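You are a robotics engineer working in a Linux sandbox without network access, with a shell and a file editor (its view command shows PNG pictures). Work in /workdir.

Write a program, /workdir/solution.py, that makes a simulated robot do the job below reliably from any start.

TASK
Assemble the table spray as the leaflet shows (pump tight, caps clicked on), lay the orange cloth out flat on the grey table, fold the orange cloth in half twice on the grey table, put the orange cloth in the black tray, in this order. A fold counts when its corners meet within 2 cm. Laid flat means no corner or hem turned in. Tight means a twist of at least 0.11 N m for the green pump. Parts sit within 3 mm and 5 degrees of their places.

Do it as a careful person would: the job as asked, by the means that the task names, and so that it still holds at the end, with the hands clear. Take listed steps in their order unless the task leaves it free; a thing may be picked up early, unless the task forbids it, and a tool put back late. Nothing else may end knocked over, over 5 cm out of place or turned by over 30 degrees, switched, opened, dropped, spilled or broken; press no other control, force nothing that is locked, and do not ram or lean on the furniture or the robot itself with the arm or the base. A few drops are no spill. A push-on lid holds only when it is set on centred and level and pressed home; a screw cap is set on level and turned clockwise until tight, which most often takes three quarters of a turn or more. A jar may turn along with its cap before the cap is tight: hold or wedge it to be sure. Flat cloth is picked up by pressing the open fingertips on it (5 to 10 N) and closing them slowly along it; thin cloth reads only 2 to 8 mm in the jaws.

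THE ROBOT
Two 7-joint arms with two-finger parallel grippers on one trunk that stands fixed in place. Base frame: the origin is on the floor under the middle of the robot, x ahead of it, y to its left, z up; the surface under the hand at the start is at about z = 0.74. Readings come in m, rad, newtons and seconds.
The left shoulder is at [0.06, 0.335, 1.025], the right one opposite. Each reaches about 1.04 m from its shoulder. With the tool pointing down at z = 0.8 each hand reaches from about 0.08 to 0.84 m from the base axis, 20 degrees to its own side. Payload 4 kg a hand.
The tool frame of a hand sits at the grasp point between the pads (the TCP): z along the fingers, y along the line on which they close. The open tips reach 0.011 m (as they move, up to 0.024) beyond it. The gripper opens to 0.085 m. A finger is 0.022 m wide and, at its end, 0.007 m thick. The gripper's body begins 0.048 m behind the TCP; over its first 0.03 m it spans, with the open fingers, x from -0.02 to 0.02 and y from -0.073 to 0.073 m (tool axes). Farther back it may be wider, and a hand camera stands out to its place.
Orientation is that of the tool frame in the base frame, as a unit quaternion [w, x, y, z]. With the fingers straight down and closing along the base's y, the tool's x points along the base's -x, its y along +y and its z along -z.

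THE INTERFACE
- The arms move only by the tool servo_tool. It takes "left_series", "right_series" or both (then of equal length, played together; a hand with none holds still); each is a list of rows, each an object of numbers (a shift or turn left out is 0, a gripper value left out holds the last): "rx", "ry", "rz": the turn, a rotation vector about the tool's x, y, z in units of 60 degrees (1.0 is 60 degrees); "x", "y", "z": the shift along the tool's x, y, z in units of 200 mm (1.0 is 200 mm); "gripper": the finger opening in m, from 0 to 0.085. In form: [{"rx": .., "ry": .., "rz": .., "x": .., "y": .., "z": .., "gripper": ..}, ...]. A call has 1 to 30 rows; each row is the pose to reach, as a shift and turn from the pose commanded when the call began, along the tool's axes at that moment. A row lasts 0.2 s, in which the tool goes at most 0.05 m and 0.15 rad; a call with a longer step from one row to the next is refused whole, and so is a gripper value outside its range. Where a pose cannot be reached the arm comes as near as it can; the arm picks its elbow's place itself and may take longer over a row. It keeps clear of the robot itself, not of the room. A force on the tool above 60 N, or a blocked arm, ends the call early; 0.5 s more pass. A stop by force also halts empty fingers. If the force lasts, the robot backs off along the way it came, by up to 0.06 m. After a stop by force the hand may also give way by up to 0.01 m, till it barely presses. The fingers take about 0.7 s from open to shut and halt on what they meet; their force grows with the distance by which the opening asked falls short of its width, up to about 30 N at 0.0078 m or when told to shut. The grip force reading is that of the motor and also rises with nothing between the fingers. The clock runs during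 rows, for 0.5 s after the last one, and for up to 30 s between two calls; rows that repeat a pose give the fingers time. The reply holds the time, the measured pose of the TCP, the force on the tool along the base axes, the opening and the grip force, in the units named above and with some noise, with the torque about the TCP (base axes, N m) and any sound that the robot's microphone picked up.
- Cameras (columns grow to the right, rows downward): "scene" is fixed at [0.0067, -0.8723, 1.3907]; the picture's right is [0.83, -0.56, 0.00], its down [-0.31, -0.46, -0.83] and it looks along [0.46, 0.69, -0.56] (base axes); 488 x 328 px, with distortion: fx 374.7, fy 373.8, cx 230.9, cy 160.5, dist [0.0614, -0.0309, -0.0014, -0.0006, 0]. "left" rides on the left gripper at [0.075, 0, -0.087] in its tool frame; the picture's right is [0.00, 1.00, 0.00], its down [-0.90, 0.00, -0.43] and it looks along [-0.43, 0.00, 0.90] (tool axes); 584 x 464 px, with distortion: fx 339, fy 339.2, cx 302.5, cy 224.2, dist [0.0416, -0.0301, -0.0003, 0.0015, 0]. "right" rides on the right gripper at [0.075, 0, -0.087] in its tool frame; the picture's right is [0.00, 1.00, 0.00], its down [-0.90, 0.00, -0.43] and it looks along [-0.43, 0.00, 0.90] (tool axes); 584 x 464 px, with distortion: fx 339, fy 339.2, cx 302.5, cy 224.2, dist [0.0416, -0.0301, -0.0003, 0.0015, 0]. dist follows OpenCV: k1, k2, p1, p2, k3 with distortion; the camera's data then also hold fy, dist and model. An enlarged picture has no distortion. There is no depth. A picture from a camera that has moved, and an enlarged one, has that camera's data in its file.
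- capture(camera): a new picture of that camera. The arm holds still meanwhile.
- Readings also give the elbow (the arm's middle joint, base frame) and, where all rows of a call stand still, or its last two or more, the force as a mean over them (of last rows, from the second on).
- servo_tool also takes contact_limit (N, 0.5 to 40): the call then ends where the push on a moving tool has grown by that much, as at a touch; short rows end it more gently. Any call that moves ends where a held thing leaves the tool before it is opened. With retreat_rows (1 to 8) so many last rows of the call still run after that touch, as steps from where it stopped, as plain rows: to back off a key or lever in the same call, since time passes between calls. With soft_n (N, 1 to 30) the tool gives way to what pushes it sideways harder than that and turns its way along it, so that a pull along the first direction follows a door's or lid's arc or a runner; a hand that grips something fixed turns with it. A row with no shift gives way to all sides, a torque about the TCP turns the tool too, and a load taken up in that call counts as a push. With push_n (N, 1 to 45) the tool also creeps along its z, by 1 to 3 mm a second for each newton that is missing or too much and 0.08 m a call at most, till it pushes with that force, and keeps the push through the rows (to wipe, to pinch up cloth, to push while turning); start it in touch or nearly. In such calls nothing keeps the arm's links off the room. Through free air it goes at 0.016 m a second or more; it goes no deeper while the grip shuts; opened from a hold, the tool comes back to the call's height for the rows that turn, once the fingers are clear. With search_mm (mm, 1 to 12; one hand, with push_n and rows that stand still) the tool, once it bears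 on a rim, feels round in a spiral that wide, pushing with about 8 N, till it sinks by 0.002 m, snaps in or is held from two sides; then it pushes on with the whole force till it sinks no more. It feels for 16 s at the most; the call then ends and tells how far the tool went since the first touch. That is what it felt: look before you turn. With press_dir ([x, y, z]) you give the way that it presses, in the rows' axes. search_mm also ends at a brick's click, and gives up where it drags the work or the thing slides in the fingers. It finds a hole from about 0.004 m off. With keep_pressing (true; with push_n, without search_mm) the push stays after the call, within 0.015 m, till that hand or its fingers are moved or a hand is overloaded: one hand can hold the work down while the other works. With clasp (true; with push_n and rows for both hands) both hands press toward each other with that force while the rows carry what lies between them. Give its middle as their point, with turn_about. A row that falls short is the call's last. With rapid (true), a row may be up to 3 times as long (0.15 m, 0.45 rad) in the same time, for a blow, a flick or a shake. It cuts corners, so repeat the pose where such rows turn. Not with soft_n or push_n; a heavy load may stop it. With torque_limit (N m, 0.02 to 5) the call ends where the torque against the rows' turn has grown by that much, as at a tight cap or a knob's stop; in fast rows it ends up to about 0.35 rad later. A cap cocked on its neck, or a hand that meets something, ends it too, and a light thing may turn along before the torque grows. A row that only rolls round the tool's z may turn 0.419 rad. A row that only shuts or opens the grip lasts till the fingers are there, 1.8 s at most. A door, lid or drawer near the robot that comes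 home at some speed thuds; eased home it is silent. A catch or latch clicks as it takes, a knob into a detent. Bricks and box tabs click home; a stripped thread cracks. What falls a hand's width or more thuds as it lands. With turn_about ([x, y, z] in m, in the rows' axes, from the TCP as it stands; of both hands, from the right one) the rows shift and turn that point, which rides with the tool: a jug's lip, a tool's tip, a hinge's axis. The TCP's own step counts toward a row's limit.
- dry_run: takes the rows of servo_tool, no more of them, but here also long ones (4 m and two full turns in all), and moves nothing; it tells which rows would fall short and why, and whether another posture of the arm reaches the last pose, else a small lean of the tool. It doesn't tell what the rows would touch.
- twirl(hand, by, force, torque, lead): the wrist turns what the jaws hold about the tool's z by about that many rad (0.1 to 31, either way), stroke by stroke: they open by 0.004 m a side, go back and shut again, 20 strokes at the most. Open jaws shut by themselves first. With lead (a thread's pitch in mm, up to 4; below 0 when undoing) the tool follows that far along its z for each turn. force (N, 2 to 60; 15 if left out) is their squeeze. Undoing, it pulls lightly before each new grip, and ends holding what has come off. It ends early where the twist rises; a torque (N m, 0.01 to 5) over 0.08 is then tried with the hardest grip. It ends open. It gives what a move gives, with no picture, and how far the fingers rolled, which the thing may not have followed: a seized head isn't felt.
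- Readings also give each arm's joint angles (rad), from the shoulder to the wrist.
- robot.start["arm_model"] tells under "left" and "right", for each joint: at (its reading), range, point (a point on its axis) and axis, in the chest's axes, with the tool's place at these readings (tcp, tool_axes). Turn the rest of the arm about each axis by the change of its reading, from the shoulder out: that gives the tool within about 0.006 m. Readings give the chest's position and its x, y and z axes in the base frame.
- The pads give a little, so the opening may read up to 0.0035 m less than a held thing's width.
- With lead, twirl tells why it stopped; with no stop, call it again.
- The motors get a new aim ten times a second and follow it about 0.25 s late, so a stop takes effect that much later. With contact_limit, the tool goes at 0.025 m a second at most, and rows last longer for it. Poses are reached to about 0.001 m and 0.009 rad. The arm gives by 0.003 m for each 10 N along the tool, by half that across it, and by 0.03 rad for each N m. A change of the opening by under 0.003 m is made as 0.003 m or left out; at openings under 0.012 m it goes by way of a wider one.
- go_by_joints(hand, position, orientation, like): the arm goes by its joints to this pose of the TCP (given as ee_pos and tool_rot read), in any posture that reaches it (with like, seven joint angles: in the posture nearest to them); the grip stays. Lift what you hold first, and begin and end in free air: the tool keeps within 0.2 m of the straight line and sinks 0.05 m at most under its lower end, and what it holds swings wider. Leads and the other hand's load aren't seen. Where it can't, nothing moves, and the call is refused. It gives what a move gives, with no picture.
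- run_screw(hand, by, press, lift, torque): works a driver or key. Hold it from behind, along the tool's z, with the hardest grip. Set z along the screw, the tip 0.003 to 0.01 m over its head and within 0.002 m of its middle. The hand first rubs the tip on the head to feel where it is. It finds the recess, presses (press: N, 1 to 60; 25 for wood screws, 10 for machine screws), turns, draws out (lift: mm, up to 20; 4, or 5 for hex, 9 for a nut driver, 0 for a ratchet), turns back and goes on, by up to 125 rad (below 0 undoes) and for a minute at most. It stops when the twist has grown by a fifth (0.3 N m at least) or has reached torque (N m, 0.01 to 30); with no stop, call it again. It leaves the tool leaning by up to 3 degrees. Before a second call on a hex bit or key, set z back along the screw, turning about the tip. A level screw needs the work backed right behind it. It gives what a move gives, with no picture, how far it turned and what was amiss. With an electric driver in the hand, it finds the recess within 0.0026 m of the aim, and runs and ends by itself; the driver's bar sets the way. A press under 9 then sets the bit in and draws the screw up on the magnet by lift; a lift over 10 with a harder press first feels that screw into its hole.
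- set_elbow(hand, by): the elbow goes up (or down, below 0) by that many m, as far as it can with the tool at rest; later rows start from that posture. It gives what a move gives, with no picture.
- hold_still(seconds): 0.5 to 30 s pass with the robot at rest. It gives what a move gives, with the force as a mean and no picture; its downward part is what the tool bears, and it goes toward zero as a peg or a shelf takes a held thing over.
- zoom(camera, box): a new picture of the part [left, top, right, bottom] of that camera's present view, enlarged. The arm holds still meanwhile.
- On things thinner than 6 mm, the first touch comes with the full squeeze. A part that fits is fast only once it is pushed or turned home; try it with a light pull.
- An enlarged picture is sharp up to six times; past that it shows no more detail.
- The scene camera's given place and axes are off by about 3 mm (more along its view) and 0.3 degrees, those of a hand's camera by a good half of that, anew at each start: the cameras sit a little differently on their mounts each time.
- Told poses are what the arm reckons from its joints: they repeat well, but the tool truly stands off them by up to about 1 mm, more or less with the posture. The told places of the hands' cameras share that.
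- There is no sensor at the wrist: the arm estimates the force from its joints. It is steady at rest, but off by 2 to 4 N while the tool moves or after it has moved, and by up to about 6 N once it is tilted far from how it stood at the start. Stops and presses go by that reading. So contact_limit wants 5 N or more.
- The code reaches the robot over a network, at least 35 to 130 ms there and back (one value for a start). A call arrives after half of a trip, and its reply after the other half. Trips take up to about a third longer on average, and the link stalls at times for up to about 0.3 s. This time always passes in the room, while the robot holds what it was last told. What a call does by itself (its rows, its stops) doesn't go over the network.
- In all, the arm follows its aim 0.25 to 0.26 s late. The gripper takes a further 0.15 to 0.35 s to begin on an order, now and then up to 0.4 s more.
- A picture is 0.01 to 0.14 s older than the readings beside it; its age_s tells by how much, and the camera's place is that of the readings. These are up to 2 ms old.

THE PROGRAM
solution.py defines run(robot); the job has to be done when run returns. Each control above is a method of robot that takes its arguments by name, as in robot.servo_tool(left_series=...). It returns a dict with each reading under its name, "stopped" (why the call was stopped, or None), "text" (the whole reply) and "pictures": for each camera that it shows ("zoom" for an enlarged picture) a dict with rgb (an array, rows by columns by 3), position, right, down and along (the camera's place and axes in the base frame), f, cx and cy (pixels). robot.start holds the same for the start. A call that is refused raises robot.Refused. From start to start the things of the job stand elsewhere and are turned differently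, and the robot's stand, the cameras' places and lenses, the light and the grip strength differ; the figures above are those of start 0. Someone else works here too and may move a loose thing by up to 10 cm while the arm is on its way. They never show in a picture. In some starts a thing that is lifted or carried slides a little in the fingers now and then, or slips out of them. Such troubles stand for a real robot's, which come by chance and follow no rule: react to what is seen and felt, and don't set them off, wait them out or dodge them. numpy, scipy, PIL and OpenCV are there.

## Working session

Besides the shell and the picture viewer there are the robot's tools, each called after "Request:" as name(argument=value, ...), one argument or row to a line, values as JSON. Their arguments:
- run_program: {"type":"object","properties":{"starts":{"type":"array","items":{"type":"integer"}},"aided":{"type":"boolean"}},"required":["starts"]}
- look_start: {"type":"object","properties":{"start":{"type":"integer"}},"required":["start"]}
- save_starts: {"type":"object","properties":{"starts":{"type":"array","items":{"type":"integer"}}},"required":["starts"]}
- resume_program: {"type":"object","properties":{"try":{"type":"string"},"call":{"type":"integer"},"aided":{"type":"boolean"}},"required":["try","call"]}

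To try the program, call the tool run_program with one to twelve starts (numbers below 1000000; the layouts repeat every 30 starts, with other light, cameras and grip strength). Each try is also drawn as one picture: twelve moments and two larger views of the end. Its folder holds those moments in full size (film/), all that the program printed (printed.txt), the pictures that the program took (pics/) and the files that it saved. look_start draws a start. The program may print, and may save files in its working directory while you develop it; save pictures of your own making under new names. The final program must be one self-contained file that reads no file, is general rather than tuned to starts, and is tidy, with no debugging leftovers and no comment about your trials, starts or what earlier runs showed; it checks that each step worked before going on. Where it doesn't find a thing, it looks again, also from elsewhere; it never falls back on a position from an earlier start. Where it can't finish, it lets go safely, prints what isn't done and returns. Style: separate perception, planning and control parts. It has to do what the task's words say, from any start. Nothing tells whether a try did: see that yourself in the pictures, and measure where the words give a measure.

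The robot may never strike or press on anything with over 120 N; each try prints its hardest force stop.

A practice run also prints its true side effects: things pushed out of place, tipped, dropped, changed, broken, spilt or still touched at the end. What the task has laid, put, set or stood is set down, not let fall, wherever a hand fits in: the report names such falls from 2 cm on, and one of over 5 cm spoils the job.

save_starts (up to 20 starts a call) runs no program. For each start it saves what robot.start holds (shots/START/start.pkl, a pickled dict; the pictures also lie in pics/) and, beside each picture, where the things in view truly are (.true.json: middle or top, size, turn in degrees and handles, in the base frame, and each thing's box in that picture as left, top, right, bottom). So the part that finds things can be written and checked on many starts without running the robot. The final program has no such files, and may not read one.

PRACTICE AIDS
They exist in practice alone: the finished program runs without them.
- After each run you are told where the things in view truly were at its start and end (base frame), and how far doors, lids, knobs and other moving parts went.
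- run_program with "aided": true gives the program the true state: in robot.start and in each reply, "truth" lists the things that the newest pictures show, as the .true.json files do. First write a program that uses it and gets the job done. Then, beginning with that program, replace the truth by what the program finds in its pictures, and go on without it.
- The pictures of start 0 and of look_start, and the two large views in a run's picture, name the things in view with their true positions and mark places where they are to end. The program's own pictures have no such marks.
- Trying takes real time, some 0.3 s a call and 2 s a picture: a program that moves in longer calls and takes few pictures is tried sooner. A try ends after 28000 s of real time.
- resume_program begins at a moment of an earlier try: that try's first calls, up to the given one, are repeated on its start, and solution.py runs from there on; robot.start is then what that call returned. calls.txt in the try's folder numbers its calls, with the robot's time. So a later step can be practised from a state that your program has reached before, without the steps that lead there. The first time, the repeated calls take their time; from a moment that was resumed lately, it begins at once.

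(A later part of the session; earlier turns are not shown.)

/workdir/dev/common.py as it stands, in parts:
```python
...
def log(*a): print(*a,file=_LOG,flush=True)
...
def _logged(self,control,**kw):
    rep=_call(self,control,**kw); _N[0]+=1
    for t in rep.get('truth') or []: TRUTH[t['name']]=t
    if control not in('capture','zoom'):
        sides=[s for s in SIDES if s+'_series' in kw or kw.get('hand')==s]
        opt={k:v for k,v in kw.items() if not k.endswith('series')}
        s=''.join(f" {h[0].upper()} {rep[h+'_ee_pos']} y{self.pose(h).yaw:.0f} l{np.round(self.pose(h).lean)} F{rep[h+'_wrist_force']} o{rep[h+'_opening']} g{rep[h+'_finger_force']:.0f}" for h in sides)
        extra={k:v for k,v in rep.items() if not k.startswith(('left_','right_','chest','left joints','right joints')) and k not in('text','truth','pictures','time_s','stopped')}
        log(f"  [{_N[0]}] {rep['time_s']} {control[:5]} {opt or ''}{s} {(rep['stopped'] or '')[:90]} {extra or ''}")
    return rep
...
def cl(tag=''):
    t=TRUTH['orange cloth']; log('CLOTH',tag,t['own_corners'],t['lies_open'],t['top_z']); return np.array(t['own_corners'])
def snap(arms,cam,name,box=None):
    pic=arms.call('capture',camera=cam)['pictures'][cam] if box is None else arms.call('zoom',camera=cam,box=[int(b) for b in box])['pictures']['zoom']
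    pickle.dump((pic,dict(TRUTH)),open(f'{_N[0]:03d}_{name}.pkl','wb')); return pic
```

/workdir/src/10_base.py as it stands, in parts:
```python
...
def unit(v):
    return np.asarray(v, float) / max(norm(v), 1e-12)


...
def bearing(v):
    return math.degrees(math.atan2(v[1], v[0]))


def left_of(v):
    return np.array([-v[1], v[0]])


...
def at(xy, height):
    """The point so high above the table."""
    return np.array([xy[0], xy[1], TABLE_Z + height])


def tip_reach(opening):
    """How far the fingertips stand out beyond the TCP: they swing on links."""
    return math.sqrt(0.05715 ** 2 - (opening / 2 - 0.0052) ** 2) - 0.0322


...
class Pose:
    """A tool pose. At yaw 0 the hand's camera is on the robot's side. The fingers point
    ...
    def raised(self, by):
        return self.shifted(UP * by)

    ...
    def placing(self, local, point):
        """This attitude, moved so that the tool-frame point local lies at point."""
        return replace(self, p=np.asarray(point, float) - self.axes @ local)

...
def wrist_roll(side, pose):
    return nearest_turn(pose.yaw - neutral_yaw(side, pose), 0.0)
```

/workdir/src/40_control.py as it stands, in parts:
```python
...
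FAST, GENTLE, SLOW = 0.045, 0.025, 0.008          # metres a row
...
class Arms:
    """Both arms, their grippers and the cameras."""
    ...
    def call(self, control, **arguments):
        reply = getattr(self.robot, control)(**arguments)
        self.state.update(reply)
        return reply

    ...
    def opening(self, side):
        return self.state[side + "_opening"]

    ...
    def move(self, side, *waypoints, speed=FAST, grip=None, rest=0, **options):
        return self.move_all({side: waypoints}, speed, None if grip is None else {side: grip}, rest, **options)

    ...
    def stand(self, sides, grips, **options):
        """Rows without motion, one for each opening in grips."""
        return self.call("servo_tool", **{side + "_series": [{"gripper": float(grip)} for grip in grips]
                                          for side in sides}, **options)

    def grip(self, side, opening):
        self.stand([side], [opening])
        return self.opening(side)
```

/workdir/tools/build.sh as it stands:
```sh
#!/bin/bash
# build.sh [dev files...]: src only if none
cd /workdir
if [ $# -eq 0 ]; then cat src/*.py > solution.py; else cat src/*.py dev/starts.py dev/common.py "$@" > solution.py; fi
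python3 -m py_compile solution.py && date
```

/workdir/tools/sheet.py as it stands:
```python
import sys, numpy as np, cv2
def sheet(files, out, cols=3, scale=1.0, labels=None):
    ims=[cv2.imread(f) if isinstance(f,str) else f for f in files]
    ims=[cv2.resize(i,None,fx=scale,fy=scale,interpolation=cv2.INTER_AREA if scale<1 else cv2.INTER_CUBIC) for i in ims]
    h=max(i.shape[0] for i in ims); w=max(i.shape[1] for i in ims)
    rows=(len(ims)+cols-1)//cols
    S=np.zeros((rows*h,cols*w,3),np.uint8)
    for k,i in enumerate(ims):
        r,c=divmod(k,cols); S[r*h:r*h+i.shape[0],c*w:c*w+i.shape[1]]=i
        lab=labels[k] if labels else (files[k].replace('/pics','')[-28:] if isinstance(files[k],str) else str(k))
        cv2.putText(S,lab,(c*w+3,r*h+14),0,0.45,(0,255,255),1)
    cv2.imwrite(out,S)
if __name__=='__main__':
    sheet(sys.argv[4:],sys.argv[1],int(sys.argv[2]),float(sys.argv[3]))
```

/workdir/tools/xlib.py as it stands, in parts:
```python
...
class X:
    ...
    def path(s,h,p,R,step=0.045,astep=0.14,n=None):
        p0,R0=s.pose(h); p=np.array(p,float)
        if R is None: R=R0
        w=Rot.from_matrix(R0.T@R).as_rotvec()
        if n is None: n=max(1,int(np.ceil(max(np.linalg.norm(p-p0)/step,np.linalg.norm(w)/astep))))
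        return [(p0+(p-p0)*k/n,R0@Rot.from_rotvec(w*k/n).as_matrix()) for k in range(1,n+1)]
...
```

Request:
run_program(
  starts=[2,4,16,22],
  aided=true,
)

```text
start 2: the program ran to its end; ended at 108 s after 42 calls; force stops 0; side effects: none; picture: runs/006_start2/film.png
truly, at the start (base frame, m): white mister bottle middle [0.548, 0.137, 0.803], turned 159.0 degrees; yellow neck ring middle [0.536, 0.333, 0.744], turned -175.0 degrees; green pump middle [0.47, 0.229, 0.809], turned -73.0 degrees; spray button middle [0.363, 0.277, 0.748], turned 31.0 degrees; blue cover middle [0.33, 0.325, 0.756], turned -176.0 degrees; orange cloth middle [0.437, -0.051, 0.756], its own corners [[0.527, -0.01, 0.745], [0.484, -0.1, 0.743], [0.485, -0.17, 0.741], [0.278, -0.02, 0.741]], 32% lying open; grey table top [0.58, -0.01, 0.74], turned -90.0 degrees; cloth tray top [0.466, -0.356, 0.744], turned -109.0 degrees; pump stand middle [0.47, 0.229, 0.786], turned -73.0 degrees; leaflet middle [0.772, 0.13, 0.873], turned -99.0 degrees
truly, at the end (base frame, m): white mister bottle middle [0.548, 0.137, 0.803], turned 159.0 degrees; yellow neck ring middle [0.536, 0.333, 0.744], turned -175.0 degrees; green pump middle [0.47, 0.229, 0.809], turned -73.0 degrees; spray button middle [0.363, 0.277, 0.748], turned 31.0 degrees; blue cover middle [0.33, 0.325, 0.756], turned -176.0 degrees; orange cloth middle [0.419, 0.004, 0.745], its own corners [[0.556, 0.112, 0.765], [0.573, -0.116, 0.741], [0.285, -0.144, 0.741], [0.287, 0.056, 0.741]], 84% lying open; grey table top [0.58, -0.01, 0.74], turned -90.0 degrees; cloth tray top [0.466, -0.356, 0.744], turned -109.0 degrees; pump stand middle [0.47, 0.229, 0.786], turned -73.0 degrees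; leaflet middle [0.772, 0.13, 0.873], turned -99.0 degrees

start 4: the program ran to its end; ended at 115 s after 47 calls; force stops 0; side effects: none; picture: runs/006_start4/film.png
truly, at the start (base frame, m): white mister bottle middle [0.509, 0.048, 0.803], turned 71.0 degrees; yellow neck ring middle [0.338, 0.059, 0.744], turned 95.0 degrees; green pump middle [0.689, 0.087, 0.809], turned -125.0 degrees; spray button middle [0.453, 0.113, 0.748], turned -53.0 degrees; blue cover middle [0.415, 0.203, 0.756], turned -94.0 degrees; orange cloth middle [0.531, -0.12, 0.757], its own corners [[0.604, -0.045, 0.753], [0.592, -0.146, 0.741], [0.639, -0.2, 0.742], [0.374, -0.166, 0.741]], 34% lying open; grey table top [0.63, -0.11, 0.74], turned -90.0 degrees; cloth tray top [0.487, -0.404, 0.744], turned -106.0 degrees; pump stand middle [0.689, 0.087, 0.786], turned -125.0 degrees; black tray middle [0.487, -0.404, 0.755], turned -106.0 degrees
truly, at the end (base frame, m): white mister bottle middle [0.509, 0.048, 0.803], turned 71.0 degrees; yellow neck ring middle [0.338, 0.059, 0.744], turned 95.0 degrees; green pump middle [0.689, 0.087, 0.809], turned -125.0 degrees; spray button middle [0.453, 0.113, 0.748], turned -53.0 degrees; blue cover middle [0.415, 0.203, 0.756], turned -94.0 degrees; orange cloth middle [0.659, -0.048, 0.755], its own corners [[0.601, -0.006, 0.741], [0.661, -0.129, 0.745], [0.635, -0.198, 0.741], [0.64, -0.065, 0.741]], 24% lying open; grey table top [0.63, -0.11, 0.74], turned -90.0 degrees; cloth tray top [0.487, -0.404, 0.744], turned -106.0 degrees; pump stand middle [0.689, 0.087, 0.786], turned -125.0 degrees; leaflet middle [0.851, -0.055, 0.873], turned -93.0 degrees; black tray middle [0.487, -0.404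, 0.755], turned -106.0 degrees

start 16: the program ran to its end; ended at 157 s after 51 calls; force stops 0; side effects: none; picture: runs/006_start16/film.png
truly, at the start (base frame, m): white mister bottle middle [0.338, 0.276, 0.803], turned -94.0 degrees; yellow neck ring middle [0.519, 0.211, 0.744], turned -73.0 degrees; green pump middle [0.473, 0.384, 0.809], turned -87.0 degrees; spray button middle [0.547, 0.344, 0.748], turned -6.0 degrees; blue cover middle [0.317, 0.21, 0.756], turned 73.0 degrees; orange cloth middle [0.485, 0.003, 0.756], its own corners [[0.568, 0.051, 0.748], [0.539, -0.038, 0.743], [0.546, -0.114, 0.741], [0.323, 0.006, 0.745]], 36% lying open; grey table top [0.58, 0.04, 0.74], turned -90.0 degrees; cloth tray top [0.454, -0.258, 0.744], turned -83.0 degrees; pump stand middle [0.473, 0.384, 0.786], turned -87.0 degrees; black tray middle [0.454, -0.258, 0.755], turned -83.0 degrees; leaflet middle [0.738, -0.013, 0.873], turned -93.0 degrees
truly, at the end (base frame, m): white mister bottle middle [0.338, 0.276, 0.803], turned -94.0 degrees; green pump middle [0.473, 0.384, 0.809], turned -87.0 degrees; spray button middle [0.547, 0.344, 0.748], turned -6.0 degrees; blue cover middle [0.283, 0.238, 0.756], turned 45.0 degrees; orange cloth middle [0.434, 0.177, 0.75], its own corners [[0.398, 0.151, 0.741], [0.619, 0.12, 0.742], [0.489, 0.239, 0.742], [0.269, 0.141, 0.747]], 43% lying open; grey table top [0.58, 0.04, 0.74], turned -90.0 degrees; cloth tray top [0.454, -0.258, 0.744], turned -83.0 degrees; pump stand middle [0.473, 0.384, 0.786], turned -87.0 degrees; leaflet middle [0.738, -0.013, 0.873], turned -93.0 degrees; black tray middle [0.454, -0.258, 0.755], turned -83.0 degrees

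start 22: the program ran to its end; ended at 110 s after 44 calls; force stops 0; side effects: none; picture: runs/006_start22/film.png
truly, at the start (base frame, m): white mister bottle middle [0.337, 0.378, 0.803], turned -138.0 degrees; yellow neck ring middle [0.609, 0.231, 0.744], turned -56.0 degrees; green pump middle [0.641, 0.37, 0.809], turned -85.0 degrees; spray button middle [0.521, 0.3, 0.748], turned 56.0 degrees; blue cover middle [0.492, 0.449, 0.756], turned 52.0 degrees; orange cloth middle [0.455, 0.097, 0.756], its own corners [[0.543, 0.137, 0.745], [0.503, 0.051, 0.741], [0.494, -0.029, 0.741], [0.297, 0.111, 0.749]], 34% lying open; grey table top [0.63, 0.09, 0.74], turned -90.0 degrees; cloth tray top [0.473, -0.237, 0.744], turned -97.0 degrees; pump stand middle [0.641, 0.37, 0.786], turned -85.0 degrees
truly, at the end (base frame, m): white mister bottle middle [0.337, 0.378, 0.803], turned -138.0 degrees; yellow neck ring middle [0.609, 0.231, 0.744], turned -56.0 degrees; green pump middle [0.641, 0.37, 0.809], turned -85.0 degrees; spray button middle [0.521, 0.3, 0.748], turned 56.0 degrees; orange cloth middle [0.637, 0.047, 0.752], its own corners [[0.609, 0.179, 0.744], [0.586, -0.083, 0.743], [0.696, -0.088, 0.741], [0.747, 0.169, 0.747]], 39% lying open; grey table top [0.63, 0.09, 0.74], turned -90.0 degrees; cloth tray top [0.473, -0.237, 0.744], turned -97.0 degrees; leaflet middle [0.865, 0.059, 0.873], turned -100.0 degrees; pump stand middle [0.641, 0.37, 0.786], turned -85.0 degrees; black tray middle [0.473, -0.237, 0.755], turned -97.0 degrees
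```

```bash
cd /workdir; cat > tools/pk.py <<'E'
import sys,glob,pickle,os; sys.path.insert(0,'/workdir/tools')
from sheet import sheet
import numpy as np
def load(f):
    d=pickle.load(open(f,'rb')); im=d[0]['rgb'][...,::-1]; g=np.log(0.42)/np.log(max(im.mean(),20)/255)
    return (255*(im/255.)**min(g,1)).astype(np.uint8).copy()
if __name__=='__main__':
    fs=sys.argv[4:]
    sheet([load(f) for f in fs],sys.argv[1],int(sys.argv[2]),float(sys.argv[3]),[f.split('start')[-1][:-4] for f in fs])
E
python3 tools/pk.py v/a.png 7 0.48 runs/006*/*.pkl; grep -h -v "^  \[" runs/006_start*/log.txt; sed -n 6,22p runs/006_start2/log.txt
```

```text
CLOTH heap [[0.568, 0.051, 0.748], [0.539, -0.038, 0.743], [0.546, -0.114, 0.741], [0.323, 0.006, 0.745]] 0.36 0.79
held [0.0032, 0.0]
CLOTH hang [[0.56, 0.119, 0.832], [0.632, 0.116, 0.741], [0.652, 0.24, 0.829], [0.631, 0.167, 1.062]] 0.13 1.083
CLOTH stretch [[0.555, 0.147, 0.831], [0.643, 0.133, 0.741], [0.664, 0.267, 0.83], [0.631, 0.188, 1.062]] 0.13 1.083
span 0.27890007171028125
CLOTH laid [[0.456, 0.152, 0.741], [0.615, 0.148, 0.741], [0.542, 0.27, 0.746], [0.3, 0.183, 0.744]] 0.39 0.773
CLOTH lay1 [[0.456, 0.152, 0.741], [0.615, 0.148, 0.741], [0.541, 0.27, 0.745], [0.287, 0.191, 0.777]] 0.39 0.777
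held [0.0051, 0.0]
CLOTH hang [[0.442, 0.152, 0.741], [0.61, 0.155, 0.741], [0.524, 0.272, 0.748], [0.308, 0.19, 0.807]] 0.39 0.817
CLOTH stretch [[0.587, 0.132, 0.873], [0.648, 0.158, 0.741], [0.594, 0.253, 0.845], [0.651, 0.186, 1.076]] 0.12 1.087
span 0.27060046193604326
CLOTH laid [[0.397, 0.151, 0.741], [0.619, 0.12, 0.742], [0.489, 0.239, 0.742], [0.323, 0.184, 0.757]] 0.4 0.772
CLOTH lay2 [[0.398, 0.151, 0.741], [0.619, 0.12, 0.742], [0.489, 0.239, 0.742], [0.269, 0.141, 0.747]] 0.43 0.777
CLOTH heap [[0.527, -0.01, 0.745], [0.484, -0.1, 0.743], [0.485, -0.17, 0.741], [0.278, -0.02, 0.741]] 0.32 0.787
held [0.0029, 0.002]
CLOTH hang [[0.584, 0.126, 0.824], [0.593, -0.132, 0.797], [0.642, -0.156, 1.067], [0.62, 0.073, 1.061]] 0.11 1.085
CLOTH stretch [[0.571, 0.134, 0.826], [0.615, -0.136, 0.789], [0.645, -0.158, 1.068], [0.62, 0.075, 1.061]] 0.1 1.086
span 0.22115788477917764
CLOTH laid [[0.491, 0.155, 0.744], [0.583, -0.125, 0.741], [0.308, -0.153, 0.751], [0.301, 0.07, 0.744]] 0.77 0.767
CLOTH lay1 [[0.491, 0.155, 0.744], [0.582, -0.125, 0.741], [0.296, -0.17, 0.743], [0.291, 0.067, 0.741]] 0.84 0.773
held [0.0023, 0.0023]
CLOTH hang [[0.651, 0.145, 0.841], [0.621, -0.079, 0.8], [0.603, -0.134, 1.057], [0.598, 0.076, 1.012]] 0.18 1.08
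CLOTH stretch [[0.635, 0.124, 0.839], [0.624, -0.076, 0.796], [0.603, -0.132, 1.062], [0.6, 0.069, 1.013]] 0.18 1.081
span 0.19861334295560307
CLOTH laid [[0.557, 0.113, 0.765], [0.573, -0.116, 0.741], [0.284, -0.132, 0.741], [0.288, 0.051, 0.741]] 0.81 0.776
CLOTH lay2 [[0.556, 0.112, 0.765], [0.573, -0.116, 0.741], [0.285, -0.144, 0.741], [0.287, 0.056, 0.741]] 0.84 0.777
CLOTH heap [[0.543, 0.137, 0.745], [0.503, 0.051, 0.741], [0.494, -0.029, 0.741], [0.297, 0.111, 0.749]] 0.34 0.789
held [0.0032, 0.0024]
CLOTH hang [[0.632, 0.243, 0.821], [0.607, -0.034, 0.789], [0.621, -0.017, 1.048], [0.623, 0.15, 1.048]] 0.15 1.073
CLOTH stretch [[0.611, 0.266, 0.824], [0.594, -0.006, 0.794], [0.629, -0.024, 1.05], [0.665, 0.185, 1.058]] 0.17 1.079
span 0.22595935475213236
CLOTH laid [[0.631, 0.258, 0.812], [0.596, -0.015, 0.791], [0.631, -0.026, 1.047], [0.67, 0.182, 1.049]] 0.16 1.07
CLOTH lay1 [[0.609, 0.179, 0.744], [0.586, -0.083, 0.743], [0.696, -0.088, 0.741], [0.747, 0.169, 0.747]] 0.39 0.787
held [0.0, 0.0]
CLOTH hang [[0.609, 0.179, 0.744], [0.586, -0.083, 0.743], [0.696, -0.088, 0.741], [0.747, 0.169, 0.747]] 0.39 0.787
CLOTH stretch [[0.609, 0.179, 0.744], [0.586, -0.083, 0.743], [0.696, -0.088, 0.741], [0.747, 0.169, 0.747]] 0.39 0.787
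span 0.23242663358574034
CLOTH laid [[0.609, 0.179, 0.744], [0.586, -0.083, 0.743], [0.696, -0.088, 0.741], [0.747, 0.169, 0.747]] 0.39 0.787
CLOTH lay2 [[0.609, 0.179, 0.744], [0.586, -0.083, 0.743], [0.696, -0.088, 0.741], [0.747, 0.169, 0.747]] 0.39 0.787
CLOTH heap [[0.604, -0.045, 0.753], [0.592, -0.146, 0.741], [0.639, -0.2, 0.742], [0.374, -0.166, 0.741]] 0.34 0.79
held [0.0027, 0.0021]
CLOTH hang [[0.521, 0.03, 0.807], [0.63, -0.224, 0.793], [0.644, -0.181, 1.057], [0.607, -0.016, 1.037]] 0.15 1.069
CLOTH stretch [[0.563, 0.039, 0.803], [0.653, -0.237, 0.799], [0.664, -0.204, 1.064], [0.618, -0.003, 1.039]] 0.15 1.076
span 0.21716991043880826
CLOTH laid [[0.55, 0.047, 0.806], [0.659, -0.219, 0.788], [0.668, -0.198, 1.054], [0.618, -0.003, 1.039]] 0.14 1.066
CLOTH lay1 [[0.535, 0.046, 0.749], [0.65, -0.206, 0.744], [0.599, -0.245, 0.741], [0.669, -0.022, 0.793]] 0.34 0.793
held [0.0021, 0.0024]
CLOTH hang [[0.623, 0.048, 0.741], [0.66, -0.197, 0.747], [0.625, -0.226, 0.886], [0.582, -0.004, 0.742]] 0.28 0.891
CLOTH stretch [[0.628, -0.029, 0.768], [0.667, -0.145, 0.782], [0.673, -0.213, 1.025], [0.643, -0.089, 0.798]] 0.12 1.03
span 0.22146031247155773
CLOTH laid [[0.628, -0.018, 0.776], [0.669, -0.134, 0.786], [0.677, -0.209, 1.028], [0.641, -0.08, 0.804]] 0.13 1.033
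CLOTH lay2 [[0.601, -0.006, 0.741], [0.661, -0.129, 0.745], [0.635, -0.198, 0.741], [0.64, -0.065, 0.741]] 0.24 0.794
  [6] 12.5 servo  L [0.3027, -0.0251, 0.7713] y79 l[-0.  0.] F[-1.4, 2.8, -0.9] o0.0353 g0  
  [7] 13.8 servo {'contact_limit': 5} L [0.3032, -0.0247, 0.7654] y79 l[0. 0.] F[-2.4, 2.7, 1.2] o0.0353 g0 stopped in row 3 (left hand): the force on the tool changed by as much as was asked; the c {'stopped in row 3 (left hand)': "the force on the tool changed by as much as was asked; the commanded pose now lies on the row's line, as far along as the tool got"}
  [8] 17.2 servo {'push_n': 6} L [0.3032, -0.0258, 0.7659] y79 l[0. 0.] F[-1.7, 2.8, 5.3] o0.0029 g40  
  [9] 23.7 servo  R [0.4779, -0.152, 0.7935] y202 l[ 0. -0.] F[0.1, -0.5, 1.3] o0.0356 g0  
  [10] 24.9 servo  R [0.477, -0.151, 0.7712] y202 l[0. 0.] F[0.2, 0.3, 0.4] o0.0356 g0  
  [11] 26.2 servo {'contact_limit': 5} R [0.4779, -0.1506, 0.7663] y202 l[-0.  0.] F[-0.3, -1.3, 3.0] o0.0356 g0 stopped in row 3 (right hand): the force on the tool changed by as much as was asked; the  {'stopped in row 3 (right hand)': "the force on the tool changed by as much as was asked; the commanded pose now lies on the row's line, as far along as the tool got"}
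  [12] 29.4 servo {'push_n': 6} R [0.4771, -0.1496, 0.7671] y202 l[-0.  0.] F[0.1, 1.0, 5.4] o0.002 g33  
  [13] 31.3 servo  L [0.3031, -0.0259, 0.7961] y79 l[0. 0.] F[-1.9, -0.8, -1.4] o0.0029 g40 R [0.4765, -0.1514, 0.7943] y202 l[-0. -0.] F[0.1, 0.3, 0.3] o0.002 g32  
held [0.0029, 0.002]
  [14] 36.9 servo  L [0.6246, 0.0819, 1.0939] y179 l[-0. -1.] F[-4.9, -16.4, -1.0] o0.0036 g43 R [0.629, -0.1342, 1.0954] y181 l[0. 1.] F[2.3, 17.3, 1.0] o0.0023 g34  
CLOTH hang [[0.584, 0.126, 0.824], [0.593, -0.132, 0.797], [0.642, -0.156, 1.067], [0.62, 0.073, 1.061]] 0.11 1.085
  [15] 38.8 servo {'contact_limit': 5} L [0.6247, 0.0835, 1.0938] y178 l[-0. -1.] F[-3.4, -5.3, 2.3] o0.0032 g42 R [0.6295, -0.1376, 1.0954] y181 l[0. 2.] F[1.3, 7.5, 1.5] o0.0023 g34 stopped in row 7 (left hand): the force on the tool changed by as much as was asked; the c {'stopped in row 7 (left hand)': "the force on the tool changed by as much as was asked; the commanded pose now lies on the row's line, as far along as the tool got"}
CLOTH stretch [[0.571, 0.134, 0.826], [0.615, -0.136, 0.789], [0.645, -0.158, 1.068], [0.62, 0.075, 1.061]] 0.1 1.086
span 0.22115788477917764
  [17] 43.6 servo  L [0.3054, 0.0814, 0.7704] y180 l[ 1. -0.] F[-1.3, -6.5, 2.9] o0.0032 g42 R [0.3029, -0.1376, 0.7699] y180 l[ 0. -0.] F[1.8, 7.2, 3.2] o0.002 g32  
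CLOTH laid [[0.491, 0.155, 0.744], [0.583, -0.125, 0.741], [0.308, -0.153, 0.751], [0.301, 0.07, 0.744]] 0.77 0.767
  [18] 45.9 servo  L [0.3074, 0.0784, 0.7715] y180 l[ 1. -1.] F[-2.0, 0.4, -0.4] o0.0301 g0 R [0.3047, -0.1358, 0.7712] y180 l[0. 0.] F[-1.0, 0.0, 1.2] o0.0301 g0  
```

View /workdir/v/a.png

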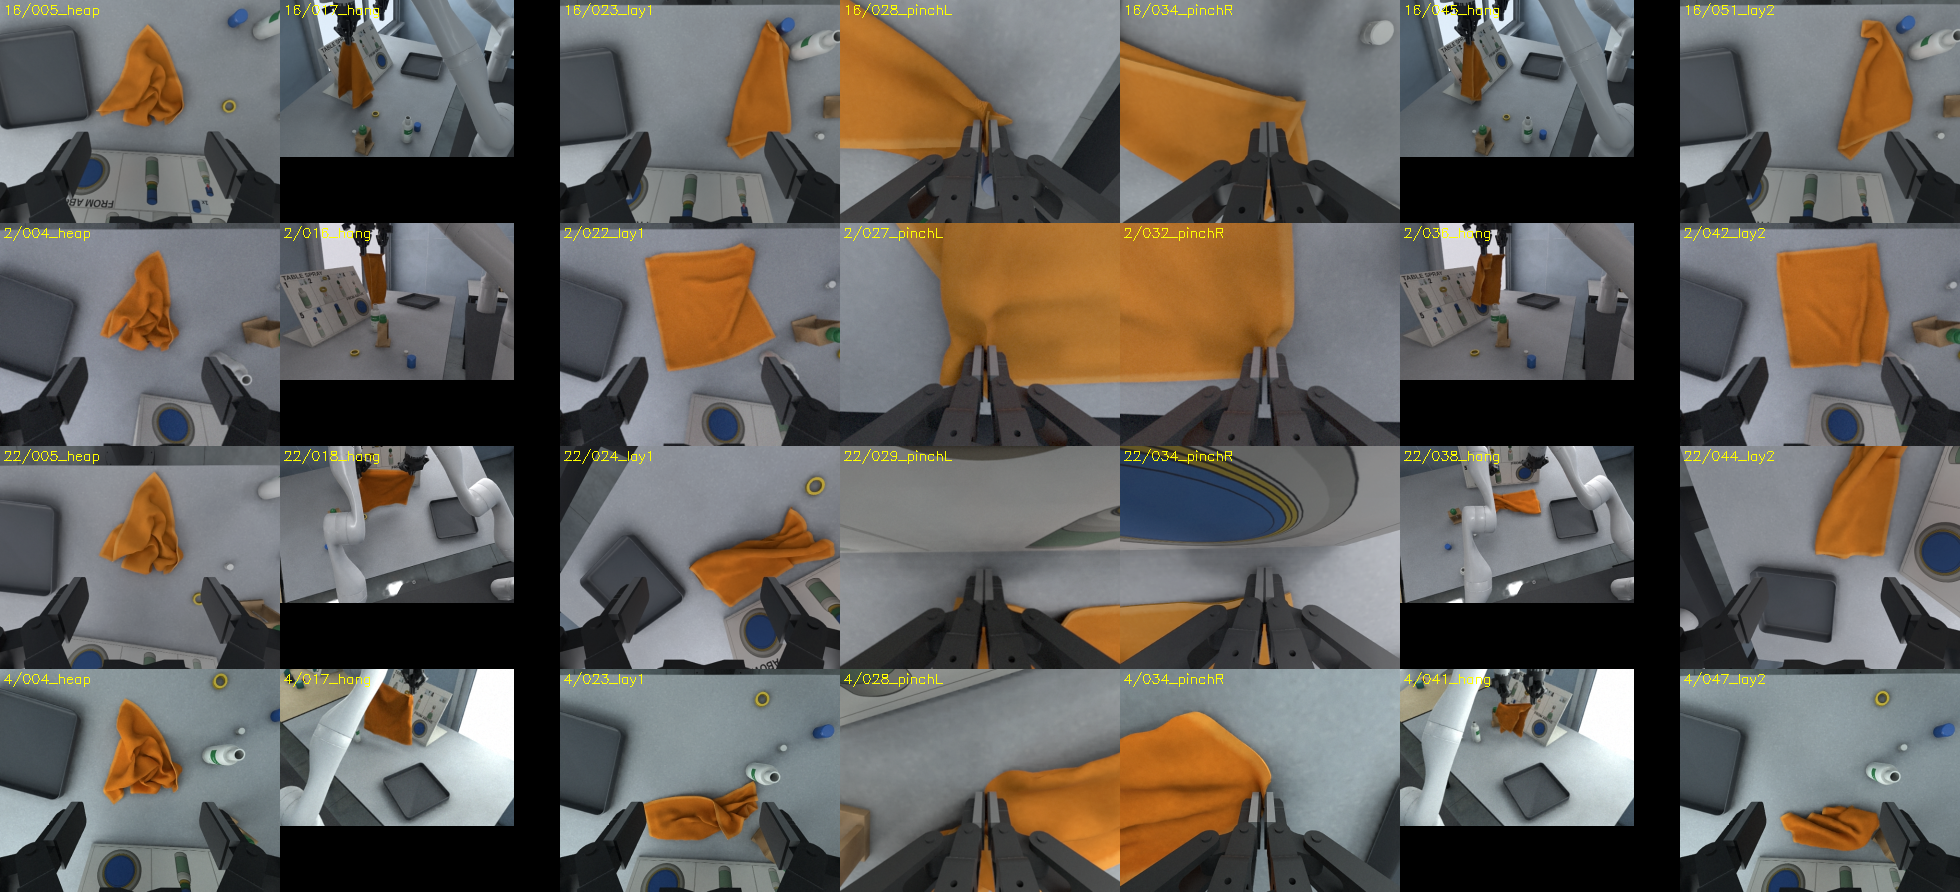

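```bash
cd /workdir; sed -i "s/and k not in('text','truth','pictures','time_s','stopped')}/and k not in('text','truth','pictures','time_s','stopped') and not k.startswith('stopped in')}/; s/{(rep\['stopped'\] or '')\[:90\]}/{(rep['stopped'] or '').replace('the force on the tool changed by as much as was asked','TOUCH').replace('stopped in row','r').split('; the commanded pose now')[0][:160]}/" dev/common.py; f(){ sed "s/{'stopped in.*//; s/stopped in row/r/; s/: the force on the tool changed.*/ TOUCH/" ; }; grep -E "\[(10|11|12|13|3[0-3])\]" runs/006_start16/log.txt | f; echo; grep -E "\[(15|16|17|19|2[5-9]|3[0-3])\]" runs/006_start22/log.txt | f | cut -c1-330
```

```text
  [10] 28.4 servo  R [0.5373, -0.0967, 0.7938] y208 l[-0.  0.] F[-2.1, 0.4, 0.6] o0.0352 g0  
  [11] 29.6 servo  R [0.5363, -0.0963, 0.7713] y207 l[ 0. -0.] F[-1.1, -1.3, -1.1] o0.0352 g0  
  [12] 31.0 servo {'contact_limit': 5} R [0.537, -0.0958, 0.7673] y207 l[-0.  0.] F[-2.2, -0.6, 2.1] o0.0352 g0 r 3 (right hand) TOUCH
  [13] 34.0 servo {'push_n': 6} R [0.5364, -0.0937, 0.7675] y208 l[0. 0.] F[-2.8, 0.5, 5.4] o0.0 g20  
  [30] 77.3 servo  R [0.5017, 0.22, 0.8736] y305 l[-4.  0.] F[-0.5, -1.3, -1.2] o0.0355 g0  {'right hand out of reach, approached as far as the arm can': 'row 13 (row 13: joint 4 at its end (1 is at the shoulder); short by 0.008 m and 0.017 rad)'}
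  [31] 80.4 servo {'contact_limit': 5} R [0.5047, 0.2343, 0.8414] y300 l[-2.  0.] F[0.0, -0.7, 0.4] o0.0355 g0  {'right hand out of reach, approached as far as the arm can': 'row 10 (row 10: joint 4 at its end (1 is at the shoulder); short by 0.005 m and 0.017 rad)'}
  [32] 82.6 servo {'contact_limit': 5} R [0.5065, 0.2436, 0.8193] y296 l[-1.  1.] F[-1.2, -2.7, -0.5] o0.0355 g0  {'right hand out of reach, approached as far as the arm can': 'row 1 (row 1: joint 4 at its end (1 is at the shoulder); short by 0.025 m and 0.07 rad)'}
  [33] 85.6 servo {'push_n': 6} R [0.5054, 0.2438, 0.7999] y296 l[-2.  1.] F[-2.2, -1.0, -0.7] o0.0 g20  

  [15] 41.1 servo  L [0.6244, 0.1613, 1.0833] y173 l[0. 0.] F[-1.2, 1.0, -1.3] o0.0032 g26 R [0.6226, -0.0159, 1.0746] y182 l[1. 0.] F[0.8, -2.0, 1.5] o0.0024 g22  {'right hand out of reach, approached as far as the arm can': 'row 18 (row 18: joint 4, 6 at its end (1 is at the shoulder); short by 0.017 m and 0.017 rad)'}
  [16] 42.9 servo {'contact_limit': 5} L [0.6327, 0.1698, 1.0858] y174 l[0. 0.] F[0.3, 0.2, -0.6] o0.0032 g26 R [0.6277, -0.023, 1.076] y183 l[1. 0.] F[-1.1, 0.6, -0.8] o0.0024 g22  {'right hand out of reach, approached as far as the arm can': 'row 6 (row 6: joint 4, 6 at its end (1 is at the shoulder); short by 0.004 m and 0.0 
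  [17] 45.8 servo {'contact_limit': 5} L [0.6665, 0.1994, 1.0903] y178 l[-0. -0.] F[-1.3, -3.2, -0.1] o0.0032 g26 R [0.6298, -0.0231, 1.076] y182 l[1. 1.] F[0.2, 1.1, -0.1] o0.0024 g21 r 2 (left hand) TOUCH
  [19] 47.1 servo  L [0.6703, 0.1964, 1.0812] y179 l[-0. -0.] F[-1.9, -2.1, 0.6] o0.0032 g26 R [0.632, -0.0258, 1.0734] y182 l[1. 0.] F[0.8, 1.7, -0.8] o0.0024 g22  {'right hand out of reach, approached as far as the arm can': 'row 1 (row 1: joint 4, 6 at its end (1 is at the shoulder); short by 0.014 m and 0.017 rad)'}
  [25] 64.2 servo  L [0.7563, 0.1446, 0.7947] y169 l[ 0. -0.] F[0.2, -0.2, -1.7] o0.0352 g0  
  [26] 65.4 servo  L [0.7562, 0.1445, 0.7723] y169 l[ 1. -0.] F[-1.6, 0.6, 3.6] o0.0352 g0  
  [27] 66.5 servo {'contact_limit': 5} L [0.7559, 0.1442, 0.7704] y169 l[0. 0.] F[0.0, 0.5, 1.3] o0.0352 g0 r 3 (left hand) TOUCH
  [28] 68.9 servo {'push_n': 6} L [0.755, 0.145, 0.764] y169 l[0. 0.] F[-1.3, -0.1, 3.3] o0.0 g20  
  [30] 75.1 servo  R [0.7129, -0.069, 0.7936] y169 l[-0. -0.] F[-1.4, -1.5, -0.1] o0.0352 g0  
  [31] 76.2 servo  R [0.7137, -0.0688, 0.7715] y169 l[0. 0.] F[-0.5, -1.7, 0.2] o0.0352 g0  
  [32] 77.6 servo {'contact_limit': 5} R [0.7129, -0.0687, 0.7637] y169 l[-0. -0.] F[-0.5, -1.9, 2.2] o0.0352 g0 r 3 (right hand) TOUCH
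  [33] 85.8 servo {'push_n': 6} R [0.7144, -0.0693, 0.7645] y169 l[ 0. -0.] F[1.1, -3.0, 5.8] o0.0 g12  
```

```bash
cd /workdir; cat >> dev/common.py <<'E'
def tipshot(arms,side,name,w=70):
    return snap(arms,side,name,[302-w,275-w*0.9,302+w,275+w*0.7])
def sym(side,p,closing,lean=(0,0)):
    c=[Pose(p,closing+k,np.array(lean,float)) for k in(90,-90)]
    return min(c,key=lambda q:abs(wrist_roll(side,q)))
E
cat > dev/cloth2.py <<'E'
def test(arms,side,xy,closing,w,f,name,n=4):
    q=sym(side,at(xy,0),closing); q=q.placing([0,0,tip_reach(w)],at(xy,0))
    arms.move(side,q.raised(0.04),grip=w)
    arms.move(side,q.raised(0.006),speed=SLOW)
    arms.stand([side],[w]*5,push_n=f); tipshot(arms,side,name+'a')
    arms.stand([side],list(np.linspace(w,0,n+1)[1:])+[0],push_n=f)
    arms.move(side,q.raised(0.025),speed=0.012); tipshot(arms,side,name+'b'); log(name,arms.opening(side))
    arms.move(side,q.raised(0.003),speed=0.012); arms.grip(side,0.025); arms.move(side,q.raised(0.04),speed=0.02); snap(arms,side,name+'c',[232,140,372,250]); return cl(name)
def run(robot):
    arms=Arms(robot); arms.call('hold_still',seconds=0.5); C=cl()
    def edge(C,t,d):
        u=unit(C[1,:2]-C[2,:2]); n=left_of(u); return C[2,:2]+u*t+n*d,bearing(u)
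    p,b=edge(C,0.15,0); arms.move('right',sym('right',at(p,0.15),b+90))
    p,b=edge(C,0.15,0.012); C=test(arms,'right',p,b+90,0.03,6,'off30')
    p,b=edge(C,0.10,0.014); C=test(arms,'right',p,b+90,0.02,6,'half20')
    p,b=edge(C,0.20,0.012); C=test(arms,'right',p,b,0.015,6,'along15')
    p,b=edge(C,0.06,0.005); C=test(arms,'right',p,b+90,0.02,6,'off20')
    p,b=edge(C,0.28,0.014); C=test(arms,'right',p,b+90,0.02,6,'half20corner')
    p,b=edge(C,0.012,0.009); C=test(arms,'right',p,b+90,0.024,6,'off24corner')
    p,b=edge(C,0.27,0.015); C=test(arms,'right',p,b,0.02,6,'along20corner',1)
    p,b=edge(C,0.012,0.012); C=test(arms,'right',p,b+45,0.03,6,'diag30corner')
E
tools/build.sh dev/cloth2.py; sed -n 20,23p runs/006_start2/calls.txt
```

```text
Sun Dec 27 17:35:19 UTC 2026
20 51.8 s servo_tool
21 58.0 s servo_tool
22 58.1 s capture
23 62.4 s servo_tool
```

Request:
resume_program(
  try="006_start2",
  call=22,
  aided=true,
)

```text
start 2: the program ran to its end; ended at 182 s after 90 calls; force stops 0; side effects: none; picture: runs/007_start2/film.png
truly, at the start (base frame, m): white mister bottle middle [0.548, 0.137, 0.803], turned 159.0 degrees; yellow neck ring middle [0.536, 0.333, 0.744], turned -175.0 degrees; green pump middle [0.47, 0.229, 0.809], turned -73.0 degrees; spray button middle [0.363, 0.277, 0.748], turned 31.0 degrees; blue cover middle [0.33, 0.325, 0.756], turned -176.0 degrees; orange cloth middle [0.437, -0.051, 0.756], its own corners [[0.527, -0.01, 0.745], [0.484, -0.1, 0.743], [0.485, -0.17, 0.741], [0.278, -0.02, 0.741]], 32% lying open; grey table top [0.58, -0.01, 0.74], turned -90.0 degrees; cloth tray top [0.466, -0.356, 0.744], turned -109.0 degrees; pump stand middle [0.47, 0.229, 0.786], turned -73.0 degrees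; leaflet middle [0.772, 0.13, 0.873], turned -99.0 degrees
truly, at the end (base frame, m): white mister bottle middle [0.548, 0.137, 0.803], turned 159.0 degrees; yellow neck ring middle [0.536, 0.333, 0.744], turned -175.0 degrees; green pump middle [0.47, 0.229, 0.809], turned -73.0 degrees; spray button middle [0.363, 0.277, 0.748], turned 31.0 degrees; blue cover middle [0.33, 0.325, 0.756], turned -176.0 degrees; orange cloth middle [0.411, -0.043, 0.742], its own corners [[0.513, 0.136, 0.745], [0.59, -0.151, 0.741], [0.305, -0.219, 0.741], [0.288, 0.047, 0.741]], 97% lying open; grey table top [0.58, -0.01, 0.74], turned -90.0 degrees; cloth tray top [0.466, -0.356, 0.744], turned -109.0 degrees; black tray middle [0.466, -0.356, 0.755], turned -109.0 degrees; pump stand middle [0.47, 0.229, 0.786], turned -73.0 degrees
```

```bash
cd /workdir; ls runs | tail -2; python3 tools/pk.py v/a.png 6 0.55 runs/007*/*.pkl; grep -h -v "^  \[" runs/007*/log.txt;  grep push_n runs/007*/log.txt
```

```text
006_start4
007_start2
CLOTH  [[0.491, 0.155, 0.744], [0.582, -0.125, 0.741], [0.296, -0.17, 0.743], [0.291, 0.067, 0.741]] 0.84 0.773
off30 0.0029
CLOTH off30 [[0.493, 0.152, 0.744], [0.58, -0.13, 0.741], [0.301, -0.18, 0.743], [0.292, 0.066, 0.741]] 0.85 0.769
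half20 0.0068
CLOTH half20 [[0.494, 0.151, 0.744], [0.582, -0.132, 0.741], [0.304, -0.187, 0.743], [0.295, 0.064, 0.741]] 0.86 0.768
along15 0.0
CLOTH along15 [[0.494, 0.152, 0.744], [0.582, -0.131, 0.741], [0.303, -0.186, 0.743], [0.295, 0.064, 0.741]] 0.87 0.768
off20 0.0
CLOTH off20 [[0.494, 0.151, 0.744], [0.585, -0.131, 0.741], [0.304, -0.194, 0.743], [0.294, 0.064, 0.741]] 0.89 0.768
half20corner 0.002
CLOTH half20corner [[0.507, 0.141, 0.745], [0.587, -0.142, 0.741], [0.303, -0.194, 0.743], [0.295, 0.064, 0.741]] 0.89 0.77
off24corner 0.0023
CLOTH off24corner [[0.509, 0.14, 0.744], [0.587, -0.147, 0.741], [0.3, -0.201, 0.749], [0.293, 0.058, 0.741]] 0.92 0.767
along20corner 0.0007
CLOTH along20corner [[0.51, 0.139, 0.745], [0.596, -0.142, 0.741], [0.31, -0.208, 0.749], [0.293, 0.057, 0.741]] 0.93 0.767
diag30corner 0.0013
CLOTH diag30corner [[0.513, 0.136, 0.745], [0.59, -0.151, 0.741], [0.305, -0.219, 0.741], [0.288, 0.047, 0.741]] 0.97 0.755
  [5] 68.9 servo {'push_n': 6} R [0.4429, -0.1342, 0.7655] y189 l[0. 0.] F[-0.2, -0.5, 3.2] o0.0301 g0  
  [7] 71.5 servo {'push_n': 6} R [0.4431, -0.1342, 0.766] y189 l[1. 0.] F[0.8, -0.1, 5.7] o0.0029 g36  
  [16] 80.0 servo {'push_n': 6} R [0.397, -0.1485, 0.7663] y190 l[-0.  0.] F[-1.1, -0.2, 4.0] o0.0196 g0  
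  [18] 87.2 servo {'push_n': 6} R [0.3971, -0.1478, 0.7662] y190 l[-0.  0.] F[-0.9, 1.7, 6.2] o0.0072 g10  
  [27] 97.8 servo {'push_n': 6} R [0.4977, -0.1362, 0.7664] y281 l[ 0. -0.] F[-1.0, -0.5, 4.2] o0.0148 g0  
  [29] 104.7 servo {'push_n': 6} R [0.4983, -0.1362, 0.7657] y281 l[0. 0.] F[-2.3, -0.6, 6.8] o0.0 g7  
  [38] 115.5 servo {'push_n': 6} R [0.3602, -0.1703, 0.7663] y191 l[-0. -0.] F[-0.6, 0.1, 3.4] o0.02 g0  
  [40] 117.9 servo {'push_n': 6} R [0.3607, -0.1694, 0.7657] y191 l[-0. -0.] F[-0.8, 0.4, 5.8] o0.0 g34  
  [49] 127.0 servo {'push_n': 6} R [0.5735, -0.1196, 0.7659] y193 l[0. 0.] F[-1.2, -0.2, 4.3] o0.02 g0  
  [51] 134.4 servo {'push_n': 6} R [0.5743, -0.1183, 0.7661] y193 l[0. 0.] F[-1.0, -0.2, 6.4] o0.002 g43  
  [60] 143.6 servo {'push_n': 6} R [0.3133, -0.1827, 0.7657] y190 l[0. 0.] F[-0.4, -0.7, 5.1] o0.0248 g0  
  [62] 146.2 servo {'push_n': 6} R [0.3135, -0.1821, 0.766] y190 l[-0.  0.] F[0.2, 1.4, 6.4] o0.0023 g42  
  [71] 157.3 servo {'push_n': 6} R [0.563, -0.1364, 0.7659] y280 l[0. 0.] F[-2.1, -2.3, 5.8] o0.0203 g0  
  [73] 163.1 servo {'push_n': 6} R [0.563, -0.1362, 0.7659] y280 l[1. 1.] F[-1.2, -2.3, 5.9] o0.0013 g1  
  [82] 174.8 servo {'push_n': 6} R [0.3188, -0.1941, 0.7652] y148 l[ 0. -0.] F[-1.1, -1.7, 5.3] o0.0301 g0  
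  [84] 177.5 servo {'push_n': 6} R [0.3193, -0.1939, 0.7657] y148 l[0. 0.] F[0.3, -1.1, 6.0] o0.0013 g29  
```

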